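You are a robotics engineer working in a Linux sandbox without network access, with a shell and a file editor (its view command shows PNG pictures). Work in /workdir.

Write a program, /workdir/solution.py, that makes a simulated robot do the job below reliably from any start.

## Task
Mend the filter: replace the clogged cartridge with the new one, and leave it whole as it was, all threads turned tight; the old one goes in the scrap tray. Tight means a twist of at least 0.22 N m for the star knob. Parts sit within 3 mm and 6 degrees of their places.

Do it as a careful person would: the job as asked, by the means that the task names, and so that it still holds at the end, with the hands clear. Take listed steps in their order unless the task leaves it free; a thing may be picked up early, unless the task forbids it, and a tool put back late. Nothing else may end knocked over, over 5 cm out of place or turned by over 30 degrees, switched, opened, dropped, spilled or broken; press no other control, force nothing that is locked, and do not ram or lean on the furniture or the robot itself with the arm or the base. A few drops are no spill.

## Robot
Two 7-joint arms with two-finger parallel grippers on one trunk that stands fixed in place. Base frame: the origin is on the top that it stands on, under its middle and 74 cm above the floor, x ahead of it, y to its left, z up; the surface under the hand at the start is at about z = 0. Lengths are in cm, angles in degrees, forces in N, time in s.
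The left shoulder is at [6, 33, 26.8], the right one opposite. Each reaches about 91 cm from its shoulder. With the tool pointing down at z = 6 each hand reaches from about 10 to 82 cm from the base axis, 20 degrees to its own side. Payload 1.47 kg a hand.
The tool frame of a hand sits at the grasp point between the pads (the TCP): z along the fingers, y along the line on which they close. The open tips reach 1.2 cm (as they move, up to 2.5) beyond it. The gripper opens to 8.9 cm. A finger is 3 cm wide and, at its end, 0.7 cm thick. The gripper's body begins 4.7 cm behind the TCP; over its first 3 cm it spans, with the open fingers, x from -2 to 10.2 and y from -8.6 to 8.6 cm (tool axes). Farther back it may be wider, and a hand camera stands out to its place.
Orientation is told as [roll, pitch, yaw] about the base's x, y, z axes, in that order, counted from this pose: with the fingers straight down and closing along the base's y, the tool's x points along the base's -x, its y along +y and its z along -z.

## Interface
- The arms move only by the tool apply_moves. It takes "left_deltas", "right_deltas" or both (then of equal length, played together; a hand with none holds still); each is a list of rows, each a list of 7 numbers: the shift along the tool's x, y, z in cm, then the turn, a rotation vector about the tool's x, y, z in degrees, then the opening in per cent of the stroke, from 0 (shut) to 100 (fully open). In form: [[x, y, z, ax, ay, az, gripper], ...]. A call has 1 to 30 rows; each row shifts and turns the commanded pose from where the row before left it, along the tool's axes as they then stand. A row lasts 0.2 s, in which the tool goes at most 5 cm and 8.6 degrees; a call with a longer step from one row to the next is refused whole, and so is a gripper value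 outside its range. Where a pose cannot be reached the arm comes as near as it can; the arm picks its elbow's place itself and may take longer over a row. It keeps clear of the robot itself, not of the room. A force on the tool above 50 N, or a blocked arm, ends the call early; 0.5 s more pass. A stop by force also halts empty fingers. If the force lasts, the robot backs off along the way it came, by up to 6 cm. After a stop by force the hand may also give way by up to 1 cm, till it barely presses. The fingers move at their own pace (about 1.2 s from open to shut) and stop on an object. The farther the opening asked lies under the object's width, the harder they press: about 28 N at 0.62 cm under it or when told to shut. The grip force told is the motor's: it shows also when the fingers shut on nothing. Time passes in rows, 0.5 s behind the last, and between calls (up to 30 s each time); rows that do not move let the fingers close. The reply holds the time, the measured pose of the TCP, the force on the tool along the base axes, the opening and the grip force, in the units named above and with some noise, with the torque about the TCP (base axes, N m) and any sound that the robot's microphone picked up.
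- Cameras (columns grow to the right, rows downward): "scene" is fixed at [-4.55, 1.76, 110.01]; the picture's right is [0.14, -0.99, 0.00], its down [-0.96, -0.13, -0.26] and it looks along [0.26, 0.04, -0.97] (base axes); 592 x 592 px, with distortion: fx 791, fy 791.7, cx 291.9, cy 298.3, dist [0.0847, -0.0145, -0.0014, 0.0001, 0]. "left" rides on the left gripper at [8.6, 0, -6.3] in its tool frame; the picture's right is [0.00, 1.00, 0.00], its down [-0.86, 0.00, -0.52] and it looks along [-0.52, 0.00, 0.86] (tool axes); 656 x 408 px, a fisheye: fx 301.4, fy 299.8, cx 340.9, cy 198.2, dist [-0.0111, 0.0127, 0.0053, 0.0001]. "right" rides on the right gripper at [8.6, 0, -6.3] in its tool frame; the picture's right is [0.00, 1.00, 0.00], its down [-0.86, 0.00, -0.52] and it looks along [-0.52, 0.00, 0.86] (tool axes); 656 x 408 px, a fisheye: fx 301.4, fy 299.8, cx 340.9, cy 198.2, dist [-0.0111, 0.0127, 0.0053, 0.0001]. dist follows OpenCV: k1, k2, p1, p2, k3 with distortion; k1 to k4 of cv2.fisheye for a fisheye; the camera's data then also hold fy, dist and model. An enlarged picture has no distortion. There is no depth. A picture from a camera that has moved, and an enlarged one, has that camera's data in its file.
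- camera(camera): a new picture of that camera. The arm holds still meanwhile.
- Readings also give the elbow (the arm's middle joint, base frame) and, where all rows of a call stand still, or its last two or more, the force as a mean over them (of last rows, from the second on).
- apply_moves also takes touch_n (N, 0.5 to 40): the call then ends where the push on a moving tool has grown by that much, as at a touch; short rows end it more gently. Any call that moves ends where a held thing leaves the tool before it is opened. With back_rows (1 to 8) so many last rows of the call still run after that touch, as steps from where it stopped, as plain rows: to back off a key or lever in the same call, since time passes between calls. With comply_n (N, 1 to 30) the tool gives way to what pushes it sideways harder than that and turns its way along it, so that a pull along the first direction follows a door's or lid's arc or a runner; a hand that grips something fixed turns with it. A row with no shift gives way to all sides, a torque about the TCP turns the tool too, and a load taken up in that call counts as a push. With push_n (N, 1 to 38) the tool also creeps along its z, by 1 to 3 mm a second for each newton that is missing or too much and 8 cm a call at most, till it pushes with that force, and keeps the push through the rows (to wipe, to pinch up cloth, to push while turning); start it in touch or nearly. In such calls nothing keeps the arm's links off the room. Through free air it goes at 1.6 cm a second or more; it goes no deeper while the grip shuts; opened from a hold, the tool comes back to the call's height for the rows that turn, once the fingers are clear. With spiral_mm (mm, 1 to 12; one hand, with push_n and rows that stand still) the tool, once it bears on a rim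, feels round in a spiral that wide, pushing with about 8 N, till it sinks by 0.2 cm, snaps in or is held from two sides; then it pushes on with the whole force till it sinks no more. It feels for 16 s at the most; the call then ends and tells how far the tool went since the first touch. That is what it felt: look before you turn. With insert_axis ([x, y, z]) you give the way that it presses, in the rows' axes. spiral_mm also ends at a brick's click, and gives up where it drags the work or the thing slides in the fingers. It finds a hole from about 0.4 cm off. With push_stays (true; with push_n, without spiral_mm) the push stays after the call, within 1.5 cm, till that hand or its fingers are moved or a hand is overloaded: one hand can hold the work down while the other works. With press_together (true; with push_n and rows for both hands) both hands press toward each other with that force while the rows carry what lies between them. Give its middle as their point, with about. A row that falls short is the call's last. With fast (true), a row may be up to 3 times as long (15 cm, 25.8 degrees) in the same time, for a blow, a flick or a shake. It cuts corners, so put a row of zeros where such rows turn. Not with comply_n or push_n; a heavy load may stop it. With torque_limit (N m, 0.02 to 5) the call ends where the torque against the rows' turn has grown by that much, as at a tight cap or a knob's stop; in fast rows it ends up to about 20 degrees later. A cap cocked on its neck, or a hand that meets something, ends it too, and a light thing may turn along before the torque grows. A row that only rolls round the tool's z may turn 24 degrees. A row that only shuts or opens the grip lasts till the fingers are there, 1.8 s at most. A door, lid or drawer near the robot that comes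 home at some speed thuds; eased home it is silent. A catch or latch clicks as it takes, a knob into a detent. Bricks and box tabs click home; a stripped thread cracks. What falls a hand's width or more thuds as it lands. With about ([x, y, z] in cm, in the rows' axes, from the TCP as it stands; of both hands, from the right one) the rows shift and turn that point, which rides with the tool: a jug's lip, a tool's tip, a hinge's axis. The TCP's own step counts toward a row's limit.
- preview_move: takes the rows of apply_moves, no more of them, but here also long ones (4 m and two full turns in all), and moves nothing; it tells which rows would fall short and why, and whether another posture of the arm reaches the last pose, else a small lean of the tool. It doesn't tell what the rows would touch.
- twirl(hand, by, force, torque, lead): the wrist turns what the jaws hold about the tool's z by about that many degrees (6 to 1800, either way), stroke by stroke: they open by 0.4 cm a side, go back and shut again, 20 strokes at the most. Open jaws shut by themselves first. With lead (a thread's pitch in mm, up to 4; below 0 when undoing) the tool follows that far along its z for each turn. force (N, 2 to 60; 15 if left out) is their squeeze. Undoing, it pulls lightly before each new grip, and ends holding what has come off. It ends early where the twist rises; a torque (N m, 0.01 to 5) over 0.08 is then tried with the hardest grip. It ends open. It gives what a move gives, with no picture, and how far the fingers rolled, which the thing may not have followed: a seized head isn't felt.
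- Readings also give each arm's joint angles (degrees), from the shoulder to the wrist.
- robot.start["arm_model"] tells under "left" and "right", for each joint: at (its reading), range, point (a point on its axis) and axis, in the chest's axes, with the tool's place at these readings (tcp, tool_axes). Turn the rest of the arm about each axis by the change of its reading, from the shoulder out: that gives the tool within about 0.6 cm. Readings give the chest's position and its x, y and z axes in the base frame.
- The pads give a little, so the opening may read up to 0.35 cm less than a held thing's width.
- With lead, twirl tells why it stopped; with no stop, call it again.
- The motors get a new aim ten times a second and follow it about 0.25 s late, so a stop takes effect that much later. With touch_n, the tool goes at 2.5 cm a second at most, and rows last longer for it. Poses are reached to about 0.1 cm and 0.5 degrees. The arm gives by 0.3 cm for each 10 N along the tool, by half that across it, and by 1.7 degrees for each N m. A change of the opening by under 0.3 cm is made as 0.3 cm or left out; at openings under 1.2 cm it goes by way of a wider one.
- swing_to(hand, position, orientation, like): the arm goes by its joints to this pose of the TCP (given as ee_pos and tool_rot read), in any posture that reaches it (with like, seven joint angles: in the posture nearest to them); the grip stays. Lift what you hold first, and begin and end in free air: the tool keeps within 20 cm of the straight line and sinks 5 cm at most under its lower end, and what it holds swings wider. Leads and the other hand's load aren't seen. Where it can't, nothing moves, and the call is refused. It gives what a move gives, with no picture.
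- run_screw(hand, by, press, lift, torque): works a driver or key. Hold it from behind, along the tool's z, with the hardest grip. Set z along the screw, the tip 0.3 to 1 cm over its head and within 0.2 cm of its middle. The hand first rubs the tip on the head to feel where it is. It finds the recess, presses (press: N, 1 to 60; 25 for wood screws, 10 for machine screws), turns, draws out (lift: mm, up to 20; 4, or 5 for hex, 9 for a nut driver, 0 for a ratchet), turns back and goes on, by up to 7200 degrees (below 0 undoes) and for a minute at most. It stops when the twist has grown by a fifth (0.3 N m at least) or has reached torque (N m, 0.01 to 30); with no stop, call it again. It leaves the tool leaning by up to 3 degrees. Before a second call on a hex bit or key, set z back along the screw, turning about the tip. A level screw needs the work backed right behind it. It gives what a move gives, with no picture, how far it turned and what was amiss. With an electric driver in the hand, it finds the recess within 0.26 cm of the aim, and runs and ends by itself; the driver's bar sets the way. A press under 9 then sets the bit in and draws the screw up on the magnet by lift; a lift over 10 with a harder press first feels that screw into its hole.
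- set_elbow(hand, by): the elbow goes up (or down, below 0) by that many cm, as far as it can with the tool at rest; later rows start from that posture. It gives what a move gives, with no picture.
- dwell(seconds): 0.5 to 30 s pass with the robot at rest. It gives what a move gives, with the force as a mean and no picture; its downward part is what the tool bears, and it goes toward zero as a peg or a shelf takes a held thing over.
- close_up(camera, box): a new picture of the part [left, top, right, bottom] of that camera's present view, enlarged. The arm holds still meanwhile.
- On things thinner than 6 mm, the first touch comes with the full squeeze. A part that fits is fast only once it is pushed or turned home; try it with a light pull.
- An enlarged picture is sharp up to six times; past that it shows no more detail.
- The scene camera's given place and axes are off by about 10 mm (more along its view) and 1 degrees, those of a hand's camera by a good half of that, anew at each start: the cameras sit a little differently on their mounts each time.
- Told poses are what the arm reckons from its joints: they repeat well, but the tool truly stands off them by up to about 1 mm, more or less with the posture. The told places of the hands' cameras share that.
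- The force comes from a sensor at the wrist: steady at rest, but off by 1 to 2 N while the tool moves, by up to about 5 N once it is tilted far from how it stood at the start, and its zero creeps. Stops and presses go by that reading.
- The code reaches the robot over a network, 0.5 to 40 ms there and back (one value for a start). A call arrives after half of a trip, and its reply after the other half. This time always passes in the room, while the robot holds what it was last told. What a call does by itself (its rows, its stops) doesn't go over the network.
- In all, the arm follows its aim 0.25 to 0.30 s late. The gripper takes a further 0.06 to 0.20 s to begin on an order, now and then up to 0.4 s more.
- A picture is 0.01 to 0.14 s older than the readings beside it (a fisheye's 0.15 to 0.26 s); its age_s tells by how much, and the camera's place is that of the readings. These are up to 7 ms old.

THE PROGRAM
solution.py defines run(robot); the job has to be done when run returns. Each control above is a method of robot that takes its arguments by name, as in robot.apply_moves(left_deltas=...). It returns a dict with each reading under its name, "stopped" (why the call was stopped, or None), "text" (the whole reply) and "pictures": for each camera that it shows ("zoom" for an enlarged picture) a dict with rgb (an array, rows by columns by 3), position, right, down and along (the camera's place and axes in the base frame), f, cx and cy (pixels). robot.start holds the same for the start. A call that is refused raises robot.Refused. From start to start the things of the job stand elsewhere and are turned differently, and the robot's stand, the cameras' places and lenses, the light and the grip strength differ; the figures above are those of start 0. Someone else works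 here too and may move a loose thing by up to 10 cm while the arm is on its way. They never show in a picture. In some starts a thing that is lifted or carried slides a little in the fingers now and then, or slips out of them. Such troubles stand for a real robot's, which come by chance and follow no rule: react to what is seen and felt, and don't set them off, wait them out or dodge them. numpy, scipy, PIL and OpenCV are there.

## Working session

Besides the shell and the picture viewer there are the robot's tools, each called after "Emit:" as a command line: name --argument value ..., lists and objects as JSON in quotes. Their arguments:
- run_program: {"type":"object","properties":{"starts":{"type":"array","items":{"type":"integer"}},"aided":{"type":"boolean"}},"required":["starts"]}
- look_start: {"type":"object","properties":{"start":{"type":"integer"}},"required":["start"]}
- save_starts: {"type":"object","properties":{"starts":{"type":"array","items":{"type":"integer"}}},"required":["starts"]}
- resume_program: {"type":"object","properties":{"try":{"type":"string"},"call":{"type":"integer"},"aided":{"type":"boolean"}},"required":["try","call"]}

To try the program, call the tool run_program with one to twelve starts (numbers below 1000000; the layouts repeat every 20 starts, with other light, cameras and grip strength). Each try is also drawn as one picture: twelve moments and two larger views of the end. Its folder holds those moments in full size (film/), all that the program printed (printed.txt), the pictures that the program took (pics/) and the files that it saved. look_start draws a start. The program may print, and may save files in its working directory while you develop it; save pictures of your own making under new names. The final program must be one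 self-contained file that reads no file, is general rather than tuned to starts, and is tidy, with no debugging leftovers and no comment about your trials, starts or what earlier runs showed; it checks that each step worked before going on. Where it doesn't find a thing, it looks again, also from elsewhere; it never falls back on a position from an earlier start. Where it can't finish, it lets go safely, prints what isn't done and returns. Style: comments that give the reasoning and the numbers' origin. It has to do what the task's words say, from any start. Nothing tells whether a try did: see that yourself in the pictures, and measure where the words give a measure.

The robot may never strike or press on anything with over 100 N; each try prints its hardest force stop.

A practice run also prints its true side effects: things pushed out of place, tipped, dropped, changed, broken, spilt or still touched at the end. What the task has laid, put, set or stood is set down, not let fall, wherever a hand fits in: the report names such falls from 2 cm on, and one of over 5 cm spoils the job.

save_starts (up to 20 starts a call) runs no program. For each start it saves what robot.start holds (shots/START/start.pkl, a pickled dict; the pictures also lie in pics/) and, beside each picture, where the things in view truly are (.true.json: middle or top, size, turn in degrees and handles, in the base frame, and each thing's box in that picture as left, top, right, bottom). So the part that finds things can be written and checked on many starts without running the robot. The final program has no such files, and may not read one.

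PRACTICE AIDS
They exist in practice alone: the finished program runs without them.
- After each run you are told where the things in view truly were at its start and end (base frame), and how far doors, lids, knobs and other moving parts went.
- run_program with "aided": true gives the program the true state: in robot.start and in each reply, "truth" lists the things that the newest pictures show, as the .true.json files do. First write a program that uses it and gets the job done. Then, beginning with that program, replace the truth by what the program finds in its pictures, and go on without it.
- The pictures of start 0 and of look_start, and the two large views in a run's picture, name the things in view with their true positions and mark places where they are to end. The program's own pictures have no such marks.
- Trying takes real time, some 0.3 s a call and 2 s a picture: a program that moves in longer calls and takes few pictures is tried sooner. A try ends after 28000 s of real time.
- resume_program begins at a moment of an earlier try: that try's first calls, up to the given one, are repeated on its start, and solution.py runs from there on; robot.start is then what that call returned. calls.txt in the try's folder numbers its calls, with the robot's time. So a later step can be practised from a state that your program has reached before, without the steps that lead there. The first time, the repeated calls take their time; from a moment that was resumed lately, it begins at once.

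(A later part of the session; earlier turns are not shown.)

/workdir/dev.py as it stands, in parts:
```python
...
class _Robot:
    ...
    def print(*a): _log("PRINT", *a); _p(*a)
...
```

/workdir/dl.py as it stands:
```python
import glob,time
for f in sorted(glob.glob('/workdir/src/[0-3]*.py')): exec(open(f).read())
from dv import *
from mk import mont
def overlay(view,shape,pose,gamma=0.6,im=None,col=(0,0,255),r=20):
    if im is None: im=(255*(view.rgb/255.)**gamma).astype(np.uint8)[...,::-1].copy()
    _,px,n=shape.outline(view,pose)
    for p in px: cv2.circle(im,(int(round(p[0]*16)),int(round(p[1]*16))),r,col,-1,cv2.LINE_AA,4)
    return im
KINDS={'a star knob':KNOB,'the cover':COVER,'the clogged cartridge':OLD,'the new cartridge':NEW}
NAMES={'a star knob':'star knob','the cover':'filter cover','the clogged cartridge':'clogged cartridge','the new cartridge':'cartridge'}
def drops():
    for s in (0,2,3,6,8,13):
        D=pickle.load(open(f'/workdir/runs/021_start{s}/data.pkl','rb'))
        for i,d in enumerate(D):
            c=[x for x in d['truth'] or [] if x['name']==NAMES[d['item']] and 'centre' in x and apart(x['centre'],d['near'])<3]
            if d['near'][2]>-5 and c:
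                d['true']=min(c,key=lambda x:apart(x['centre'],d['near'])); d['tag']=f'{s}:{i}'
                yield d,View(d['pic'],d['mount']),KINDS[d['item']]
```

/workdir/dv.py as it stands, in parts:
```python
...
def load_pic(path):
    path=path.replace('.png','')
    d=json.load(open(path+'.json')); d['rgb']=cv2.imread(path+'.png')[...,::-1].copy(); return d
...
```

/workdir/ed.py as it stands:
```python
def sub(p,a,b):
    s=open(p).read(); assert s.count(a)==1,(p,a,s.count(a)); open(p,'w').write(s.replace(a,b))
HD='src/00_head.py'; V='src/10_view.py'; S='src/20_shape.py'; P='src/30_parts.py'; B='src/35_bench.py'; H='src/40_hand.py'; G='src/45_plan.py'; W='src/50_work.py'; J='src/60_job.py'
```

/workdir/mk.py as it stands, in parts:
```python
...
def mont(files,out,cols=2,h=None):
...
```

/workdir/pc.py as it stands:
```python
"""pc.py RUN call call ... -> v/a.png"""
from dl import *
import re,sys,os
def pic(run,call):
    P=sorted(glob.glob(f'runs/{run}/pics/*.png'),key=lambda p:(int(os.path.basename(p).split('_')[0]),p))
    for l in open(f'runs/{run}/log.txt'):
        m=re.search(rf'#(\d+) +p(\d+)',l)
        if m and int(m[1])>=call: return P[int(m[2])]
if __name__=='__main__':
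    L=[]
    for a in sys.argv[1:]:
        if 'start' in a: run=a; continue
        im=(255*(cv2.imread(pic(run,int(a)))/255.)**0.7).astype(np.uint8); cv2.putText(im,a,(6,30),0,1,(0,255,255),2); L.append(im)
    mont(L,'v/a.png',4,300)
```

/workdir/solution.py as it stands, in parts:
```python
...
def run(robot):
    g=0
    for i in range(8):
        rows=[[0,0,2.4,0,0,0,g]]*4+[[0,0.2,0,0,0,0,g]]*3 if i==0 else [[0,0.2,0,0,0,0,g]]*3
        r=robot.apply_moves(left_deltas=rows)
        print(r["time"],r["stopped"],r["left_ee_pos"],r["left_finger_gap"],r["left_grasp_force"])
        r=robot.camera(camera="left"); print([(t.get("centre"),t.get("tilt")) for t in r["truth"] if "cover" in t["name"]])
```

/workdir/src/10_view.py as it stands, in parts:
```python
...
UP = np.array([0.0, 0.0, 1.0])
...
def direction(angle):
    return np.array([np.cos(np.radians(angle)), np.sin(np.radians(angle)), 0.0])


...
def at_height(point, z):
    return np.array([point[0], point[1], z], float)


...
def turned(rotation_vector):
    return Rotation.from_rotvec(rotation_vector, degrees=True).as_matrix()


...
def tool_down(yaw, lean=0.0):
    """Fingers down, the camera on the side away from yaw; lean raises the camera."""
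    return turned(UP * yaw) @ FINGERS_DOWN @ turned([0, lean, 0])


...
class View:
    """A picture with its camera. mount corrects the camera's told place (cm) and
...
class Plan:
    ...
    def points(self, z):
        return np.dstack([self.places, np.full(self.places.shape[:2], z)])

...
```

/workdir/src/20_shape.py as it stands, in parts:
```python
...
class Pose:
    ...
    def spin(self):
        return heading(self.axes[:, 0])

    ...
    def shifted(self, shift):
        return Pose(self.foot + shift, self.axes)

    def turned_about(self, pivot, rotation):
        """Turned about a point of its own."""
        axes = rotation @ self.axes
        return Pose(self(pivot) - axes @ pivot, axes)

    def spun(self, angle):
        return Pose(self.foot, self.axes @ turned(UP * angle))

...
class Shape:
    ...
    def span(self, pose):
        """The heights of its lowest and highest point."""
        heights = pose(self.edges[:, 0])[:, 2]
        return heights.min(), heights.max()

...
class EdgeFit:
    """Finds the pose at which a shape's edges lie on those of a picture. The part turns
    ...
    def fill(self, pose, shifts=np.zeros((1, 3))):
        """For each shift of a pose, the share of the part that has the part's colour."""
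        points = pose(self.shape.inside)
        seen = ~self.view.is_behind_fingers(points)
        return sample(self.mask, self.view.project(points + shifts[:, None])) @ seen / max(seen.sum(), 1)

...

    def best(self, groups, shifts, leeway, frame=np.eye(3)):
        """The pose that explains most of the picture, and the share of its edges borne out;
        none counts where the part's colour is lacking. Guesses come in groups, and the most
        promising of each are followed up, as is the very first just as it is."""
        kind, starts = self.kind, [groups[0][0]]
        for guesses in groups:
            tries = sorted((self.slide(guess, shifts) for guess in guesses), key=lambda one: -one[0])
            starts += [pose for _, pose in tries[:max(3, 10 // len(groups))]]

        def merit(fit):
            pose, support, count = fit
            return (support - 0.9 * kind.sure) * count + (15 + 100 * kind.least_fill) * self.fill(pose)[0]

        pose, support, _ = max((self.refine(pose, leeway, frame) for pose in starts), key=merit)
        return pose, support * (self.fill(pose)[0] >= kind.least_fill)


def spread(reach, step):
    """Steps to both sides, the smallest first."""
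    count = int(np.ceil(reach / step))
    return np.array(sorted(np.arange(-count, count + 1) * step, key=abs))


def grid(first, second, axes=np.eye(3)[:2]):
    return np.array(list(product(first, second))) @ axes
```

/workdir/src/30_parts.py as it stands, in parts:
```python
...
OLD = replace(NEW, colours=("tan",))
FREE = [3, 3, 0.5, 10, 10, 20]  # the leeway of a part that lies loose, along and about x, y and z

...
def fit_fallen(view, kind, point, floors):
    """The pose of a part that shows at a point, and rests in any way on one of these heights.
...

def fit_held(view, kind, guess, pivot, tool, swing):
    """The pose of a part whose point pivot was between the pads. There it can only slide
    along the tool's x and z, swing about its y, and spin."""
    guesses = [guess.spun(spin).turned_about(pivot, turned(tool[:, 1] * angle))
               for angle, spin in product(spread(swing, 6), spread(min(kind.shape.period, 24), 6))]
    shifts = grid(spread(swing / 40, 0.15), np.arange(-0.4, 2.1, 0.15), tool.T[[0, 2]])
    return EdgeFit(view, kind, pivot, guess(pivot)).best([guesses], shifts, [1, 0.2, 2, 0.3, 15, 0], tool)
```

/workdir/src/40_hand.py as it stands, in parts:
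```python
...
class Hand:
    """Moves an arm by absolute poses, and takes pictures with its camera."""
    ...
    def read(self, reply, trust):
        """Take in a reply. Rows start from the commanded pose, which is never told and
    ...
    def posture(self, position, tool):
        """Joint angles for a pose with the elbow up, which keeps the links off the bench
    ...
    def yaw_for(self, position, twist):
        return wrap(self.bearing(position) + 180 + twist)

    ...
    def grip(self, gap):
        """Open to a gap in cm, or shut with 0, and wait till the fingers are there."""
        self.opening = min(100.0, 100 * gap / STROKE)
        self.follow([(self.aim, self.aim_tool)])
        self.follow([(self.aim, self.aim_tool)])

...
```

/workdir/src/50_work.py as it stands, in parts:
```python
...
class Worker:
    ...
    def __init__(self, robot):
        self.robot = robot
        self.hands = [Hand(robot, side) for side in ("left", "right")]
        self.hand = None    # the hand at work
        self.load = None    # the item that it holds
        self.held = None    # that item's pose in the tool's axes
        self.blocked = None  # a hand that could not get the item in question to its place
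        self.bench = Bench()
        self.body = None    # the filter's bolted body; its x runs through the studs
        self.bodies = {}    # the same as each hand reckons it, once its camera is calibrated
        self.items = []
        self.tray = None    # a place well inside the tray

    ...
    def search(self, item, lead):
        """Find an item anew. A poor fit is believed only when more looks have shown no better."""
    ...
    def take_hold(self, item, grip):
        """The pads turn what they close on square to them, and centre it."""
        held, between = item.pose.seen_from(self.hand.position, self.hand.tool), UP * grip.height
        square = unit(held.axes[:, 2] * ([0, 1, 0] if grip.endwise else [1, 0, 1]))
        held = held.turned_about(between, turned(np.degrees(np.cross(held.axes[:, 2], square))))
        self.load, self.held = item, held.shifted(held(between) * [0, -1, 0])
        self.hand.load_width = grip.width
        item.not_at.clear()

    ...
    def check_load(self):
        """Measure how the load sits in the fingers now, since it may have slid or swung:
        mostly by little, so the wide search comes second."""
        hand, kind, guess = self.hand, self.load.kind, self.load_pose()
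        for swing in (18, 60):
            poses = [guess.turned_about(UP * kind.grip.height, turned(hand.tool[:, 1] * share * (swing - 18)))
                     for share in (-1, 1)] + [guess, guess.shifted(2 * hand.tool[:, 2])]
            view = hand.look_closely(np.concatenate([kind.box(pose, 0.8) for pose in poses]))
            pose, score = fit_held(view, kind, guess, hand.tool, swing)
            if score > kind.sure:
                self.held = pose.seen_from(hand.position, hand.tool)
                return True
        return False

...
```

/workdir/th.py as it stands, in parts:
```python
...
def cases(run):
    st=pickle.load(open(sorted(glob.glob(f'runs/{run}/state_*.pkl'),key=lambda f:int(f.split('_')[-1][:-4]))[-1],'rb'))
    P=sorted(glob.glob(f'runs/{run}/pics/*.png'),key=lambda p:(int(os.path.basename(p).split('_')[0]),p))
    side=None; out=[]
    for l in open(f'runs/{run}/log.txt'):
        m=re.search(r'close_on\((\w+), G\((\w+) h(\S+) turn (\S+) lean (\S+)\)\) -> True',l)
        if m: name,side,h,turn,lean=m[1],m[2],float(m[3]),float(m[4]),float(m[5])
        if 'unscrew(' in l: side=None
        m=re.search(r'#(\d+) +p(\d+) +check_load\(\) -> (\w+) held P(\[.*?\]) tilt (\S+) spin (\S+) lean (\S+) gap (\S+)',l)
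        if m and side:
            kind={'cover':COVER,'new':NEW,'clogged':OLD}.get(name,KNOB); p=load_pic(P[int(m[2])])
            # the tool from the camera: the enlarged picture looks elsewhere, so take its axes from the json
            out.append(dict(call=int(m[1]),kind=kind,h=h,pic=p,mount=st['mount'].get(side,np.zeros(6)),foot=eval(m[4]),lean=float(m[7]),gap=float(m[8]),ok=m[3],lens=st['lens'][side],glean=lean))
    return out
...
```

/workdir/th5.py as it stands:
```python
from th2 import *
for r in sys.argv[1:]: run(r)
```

View /workdir/v/a.png

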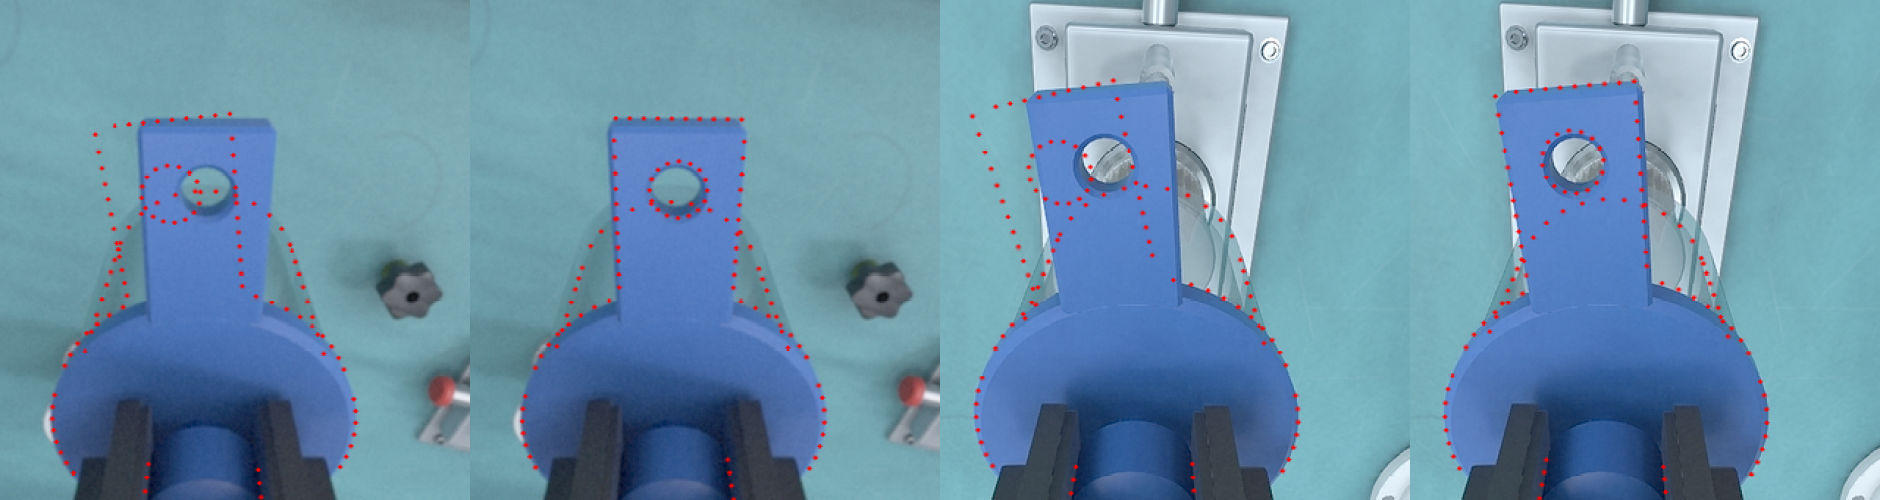

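```bash
cd /workdir; cat > p4.py <<'E'
from ed import *
sub(S,'''    def best(self, groups, shifts, leeway, frame=np.eye(3)):
        """The pose that explains most of the picture, and the share of its edges borne out;
        none counts where the part's colour is lacking. Guesses come in groups, and the most
        promising of each are followed up, as is the very first just as it is."""
''','''    def best(self, groups, shifts, leeway, frame=np.eye(3), steadiness=0):
        """The pose that explains most of the picture, and the share of its edges borne out;
        none counts where the part's colour is lacking. Guesses come in groups, and the most
        promising of each are followed up, as is the very first just as it is. Each of the
        first 5 degrees by which a pose tilts away from that one costs it steadiness points."""
''')
sub(S,'''            return (support - 0.9 * kind.sure) * count + (15 + 100 * kind.least_fill) * self.fill(pose)[0]
''','''            tilt = np.degrees(np.linalg.norm(pose.axes[:, 2] - starts[0].axes[:, 2]))
            return ((support - 0.9 * kind.sure) * count + (15 + 100 * kind.least_fill) * self.fill(pose)[0]
                    - steadiness * min(tilt, 5))
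''')
s=open(P).read(); i=s.index('def fit_held')
s=s[:i]+'''def fit_held(view, kind, guess, pivot, tool, swing):
    """The pose of a part whose point pivot was between the pads. There it can only slide
    along the tool's x and z, swing about its y, and spin. Colours fail in the hand's shadow,
    and a chamfer can pass for a swing of a few degrees, so that takes clear evidence."""
    kind = replace(kind, sure=SURE_IN_HAND, least_fill=0)
    spins = [guess.spun(angle) for angle in spread(min(kind.shape.period, 24), 6)]
    swings = [pose.turned_about(pivot, turned(tool[:, 1] * angle))
              for angle, pose in product(spread(swing, 6)[1:], spins)]
    shifts = grid(spread(swing / 40, 0.15), np.arange(-0.4, 2.1, 0.15), tool.T[[0, 2]])
    return EdgeFit(view, kind, pivot, guess(pivot)).best([spins, swings], shifts, [1, 0.2, 2, 0.3, 15, 0],
                                                         tool, steadiness=1.5)


'''
open(P,'w').write(s)
sub(P,'''FREE = [3''','''SURE_IN_HAND = 0.56             # the share of its edges for any part that is held
FREE = [3''')
sub(W,'''        self.held = None    # that item's pose in the tool's axes
''','''        self.held = None    # that item's pose in the tool's axes
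        self.held_by = None  # and the point of it that the fingers closed on
''')
sub(W,'''        self.load, self.held = item, held.shifted(held(between) * [0, -1, 0])
''','''        self.load, self.held, self.held_by = item, held.shifted(held(between) * [0, -1, 0]), between
''')
sub(W,'''            poses = [guess.turned_about(UP * kind.grip.height, turned''','''            poses = [guess.turned_about(self.held_by, turned''')
sub(W,'''            pose, score = fit_held(view, kind, guess, hand.tool, swing)
            if score > kind.sure:''','''            view.fingers = hand.position, hand.tool, hand.gap
            pose, score = fit_held(view, kind, guess, self.held_by, hand.tool, swing)
            if score > SURE_IN_HAND:''')
E
python p4.py; python th2.py | cut -c1-150; (python th5.py 036_start10{1,2,5,7} > v/h1.txt & python th5.py 036_start1{08,09,10,11} > v/h2.txt; wait); cat > hs.py <<'E'
import sys,re,collections,numpy as np
R=collections.defaultdict(list)
for l in sys.stdin:
    m=re.match(r'(\d+) (\d+) (\w+) was (\[.*?\]) (\S+) now (\S+) \[(.*?)\] lean (\S+) spin (\S+) (\S+)s',l)
    R[m[3]].append((float(m[6]),float(m[8]),float(m[5])))
    if abs(float(m[8])-float(m[5]))>1.5 or float(m[6])<0.62: print(l.strip())
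for k,v in R.items():
    v=np.array(v); print(k,len(v),np.sort(v[:,0])[[0,1,2,3,4,len(v)//2]],np.percentile(v[:,1],[5,50,95]))
E
cat v/h1.txt v/h2.txt | python hs.py
```

```text
104 340 blue was [0.01, 0.1, 11.09] 0.2 now 0.75 [-0.05 -0.04 11.13] lean 0 spin 4.6 0.5s wide 0.75 [-0.05 -0.04 11.13] lean 0 spin 4.6
104 344 blue was [-0.09, 0.15, 11.19] 0.8 now 0.73 [-1.000e-02  6.000e-02  1.111e+01] lean -0 spin 4.6 0.5s wide 0.73 [-1.000e-02  6.000e-02  1.111e+0
104 352 blue was [-0.23, 0.08, 11.17] 1.5 now 0.72 [-0.14 -0.07 11.13] lean 1 spin 4.7 0.5s wide 0.72 [-0.14 -0.07 11.13] lean 1 spin 4.7
104 357 blue was [5.28, 0.05, 10.31] -28.1 now 0.72 [-0.06 -0.07 11.15] lean 0 spin 8.1 0.5s wide 0.72 [-0.06 -0.07 11.15] lean 0 spin 8.1
103 275 blue was [-5.62, 0.08, 9.54] 17.3 now 0.74 [-9.76  0.04  5.27] lean 62 spin 77.9 0.4s wide 0.74 [-9.76  0.04  5.27] lean 62 spin 77.9
103 286 blue was [-9.55, 0.09, 5.35] 61.4 now 0.85 [-9.76  0.14  5.15] lean 63 spin 78.5 0.5s wide 0.80 [-9.84  0.05  5.16] lean 63 spin 78.5
103 338 blue was [-9.61, -0.01, 5.01] 63.1 now 0.64 [-9.78 -0.02  4.78] lean 65 spin 78.7 0.4s wide 0.64 [-9.78 -0.02  4.78] lean 65 spin 78.7
106 437 blue was [-2.28, -0.11, 1.47] 65.4 now 0.69 [-2.33 -0.06  1.43] lean 66 spin 79.1 0.5s wide 0.50 [-2.35  0.01  1.56] lean 65 spin 81.2
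106 543 blue was [-9.95, -0.08, 2.6] 81.7 now 0.82 [-9.78 -0.2   4.79] lean 63 spin 79.3 0.4s wide 0.82 [-9.77 -0.22  4.81] lean 63 spin 79.1
106 558 blue was [-9.34, -0.02, 0.76] 92.9 now 0.79 [-9.89 -0.16  4.56] lean 65 spin 79.0 0.4s wide 0.78 [-9.84 -0.17  4.65] lean 65 spin 78.7
106 692 blue was [-0.85, 0.07, -2.23] 138.9 now 0.42 [-2.6   0.02  1.5 ] lean 92 spin 81.2 0.5s wide 0.42 [-2.6   0.02  1.5 ] lean 92 spin 81.2
106 741 blue was [0.6, 0.09, 11.18] -4.9 now 0.78 [-0.18  0.02 11.07] lean 1 spin 3.6 0.5s wide 0.78 [-0.18  0.02 11.07] lean 1 spin 3.6
102 466 dark was [0.02, -0.0, 2.83] 0.7 now 0.80 [ 0.01 -0.02  2.81] lean -1 spin -22.0 0.5s
110 277 tan was [-0.47, -0.01, 5.71] 2.6 now 0.84 [0.01 0.09 5.55] lean 1 spin -0.0 0.3s
111 278 tan was [-0.45, 0.11, 5.73] 2.3 now 0.88 [-0.02 -0.15  5.57] lean 0 spin -0.0 0.3s
111 318 pale was [1.47, -0.04, 5.2] -15.7 now 0.45 [-5.65  0.09  2.02] lean 73 spin -1.1 0.2s
111 323 pale was [1.46, -0.03, 5.21] -15.5 now 0.55 [-4.97 -0.01  3.36] lean 55 spin -0.0 0.2s
111 328 pale was [1.55, -0.03, 5.16] -15.6 now 0.44 [-5.68  0.1   2.  ] lean 74 spin -0.0 0.2s
blue 48 [0.73 0.73 0.73 0.73 0.74 0.77] [0. 1. 2.]
tan 51 [0.77 0.78 0.79 0.79 0.79 0.82] [0. 1. 1.]
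pale 26 [0.44 0.45 0.55 0.69 0.71 0.74] [ 0.   0.  68.5]
dark 45 [0.79 0.79 0.8  0.8  0.8  0.83] [-1.   0.  11.2]
```

```bash
cd /workdir; cat > k1.py <<'E'
import glob,pickle
for f in sorted(glob.glob('/workdir/src/*.py')): exec(open(f).read())
class R: start=pickle.load(open('shots/0/start.pkl','rb'))
h=Hand(R,'left'); print(h.model['range'])
for lean in (65,55,45):
    for z in (2.8,6,10):
        o=[]
        for r in range(36,66,3):
            p=at_height(h.shoulder+r*direction(10),z); j=h.posture(p,tool_down(h.yaw_for(p,0),lean)); o.append('  .  ' if j is None else f'{r}:{j[5]:.0f}')
        print(lean,z,*o)
h=Hand(R,'right')
for r in (15,16,17,18,19,20,21):
    p=at_height(h.shoulder+r*direction(20),5.9); print(r,[h.posture(at_height(p,z),tool_down(h.yaw_for(p,tw))) is not None for z in (5.9,11,23) for tw in(0,100)])
E
python k1.py
```

```text
[[-175.  175.]
 [-116.  118.]
 [-175.  175.]
 [  -3.  181.]
 [-175.  175.]
 [ -95.  178.]
 [-175.  175.]]
65 2.8 36:-94 39:-94 42:-94 45:-89 48:-84 51:-79 54:-74 57:-69 60:-65 63:-60
65 6 36:-94   .   42:-91 45:-85 48:-80 51:-75 54:-71 57:-66 60:-62 63:-58
65 10   .   39:-90 42:-84 45:-79 48:-74 51:-70 54:-66 57:-62 60:-58 63:-54
55 2.8 36:-90 39:-83 42:-77 45:-72 48:-67 51:-62 54:-58 57:-53 60:-49 63:-45
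55 6 36:-84 39:-77 42:-72 45:-67 48:-62 51:-58 54:-54 57:-50 60:-46 63:-42
55 10 36:-72 39:-67 42:-63 45:-59 48:-55 51:-51 54:-48 57:-44 60:-41 63:-37
45 2.8 36:-68 39:-62 42:-57 45:-52 48:-48 51:-44 54:-40 57:-36 60:-32 63:-29
45 6 36:-59 39:-54 42:-50 45:-46 48:-42 51:-39 54:-36 57:-32 60:-29 63:-25
45 10 36:-44 39:-42 42:-39 45:-37 48:-34 51:-32 54:-29 57:-26 60:-23 63:-20
15 [False, False, True, True, True, True]
16 [False, False, True, True, True, True]
17 [False, False, True, True, True, True]
18 [True, True, True, True, True, True]
19 [True, True, True, True, True, True]
20 [True, True, True, True, True, True]
21 [True, True, True, True, True, True]
```

```bash
cd /workdir; cat > tf.py <<'E'
"""tf.py RUN SIDE KIND calls: redo the logged fit_fallen"""
from pc import *
def redo(run,side,kind,calls,show=True):
    st=pickle.load(open(sorted(glob.glob(f'runs/{run}/state_*.pkl'),key=lambda f:int(f.split('_')[-1][:-4]))[-1],'rb'))
    log=open(f'runs/{run}/log.txt').read().split('\n'); L=[]
    for c in calls:
        v=View(load_pic(pic(run,c)),st['mount'].get(side,np.zeros(6)))
        l=[l for l in log if re.search(rf'#{c} .*fit_fallen',l)][-1]
        m=re.search(r'fit_fallen\((\[.*?\]), \((.*?)\)\)',l); t=time.time()
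        p,s=fit_fallen(v,kind,np.array(eval(m[1])),eval('['+m[2]+']'))
        print(run[-3:],c,round(s,2),p.foot.round(2),'tilt',round(p.tilt),'ear',round(np.degrees(np.arcsin(p.axes[2,0]))),'low',round(kind.shape.span(p)[0],2),f'{time.time()-t:.1f}s', l.split('TRUE')[-1])
        L.append(overlay(v,kind.shape,p,r=25))
    return L
if __name__=='__main__':
    mont(redo(sys.argv[1],sys.argv[2],eval(sys.argv[3]),list(map(int,sys.argv[4:]))),'v/a.png',5,380)
E
python tf.py 036_start106 left COVER 375 380 387 393 417 622 629 636 642 656
```

```text
106 375 0.45 [32.52 35.74  3.39] tilt 89 ear 7 low -0.14 9.6s  filter off [0.01, -0.11, -0.08] tilt 88
106 380 0.51 [32.57 35.79  3.5 ] tilt 90 ear 11 low -0.14 9.6s  filter off [0.09, -0.06, -0.06] tilt 88
106 387 0.55 [32.48 35.88  3.88] tilt 91 ear 5 low 0.04 8.8s  filter off [-0.0, 0.03, 0.19] tilt 88
106 393 0.56 [32.39 35.95  3.14] tilt 88 ear 11 low -0.29 8.1s  filter off [-0.07, 0.11, -0.27] tilt 88
106 417 0.56 [32.1  35.92  3.02] tilt 87 ear 11 low -0.34 9.5s  filter off [-0.34, 0.09, -0.34] tilt 88
106 622 0.44 [26.75 44.14  8.27] tilt 134 ear 0 low 0.11 8.5s  filter off [0.41, 0.29, 1.05] tilt 88
106 629 0.46 [25.   43.6   3.45] tilt 90 ear 47 low -2.72 8.4s  filter off [0.07, 0.1, -0.13] tilt 88
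106 636 0.58 [25.05 42.99  3.85] tilt 92 ear 48 low -2.77 10.5s  filter off [0.04, -0.13, 0.03] tilt 88
106 642 0.43 [25.06 42.77  3.78] tilt 92 ear -74 low -3.87 9.9s  filter off [-0.01, -0.13, -0.02] tilt 88
106 656 0.41 [25.24 43.83  2.86] tilt 89 ear -5 low -0.69 10.3s  filter off [0.24, 0.67, -0.64] tilt 88
```

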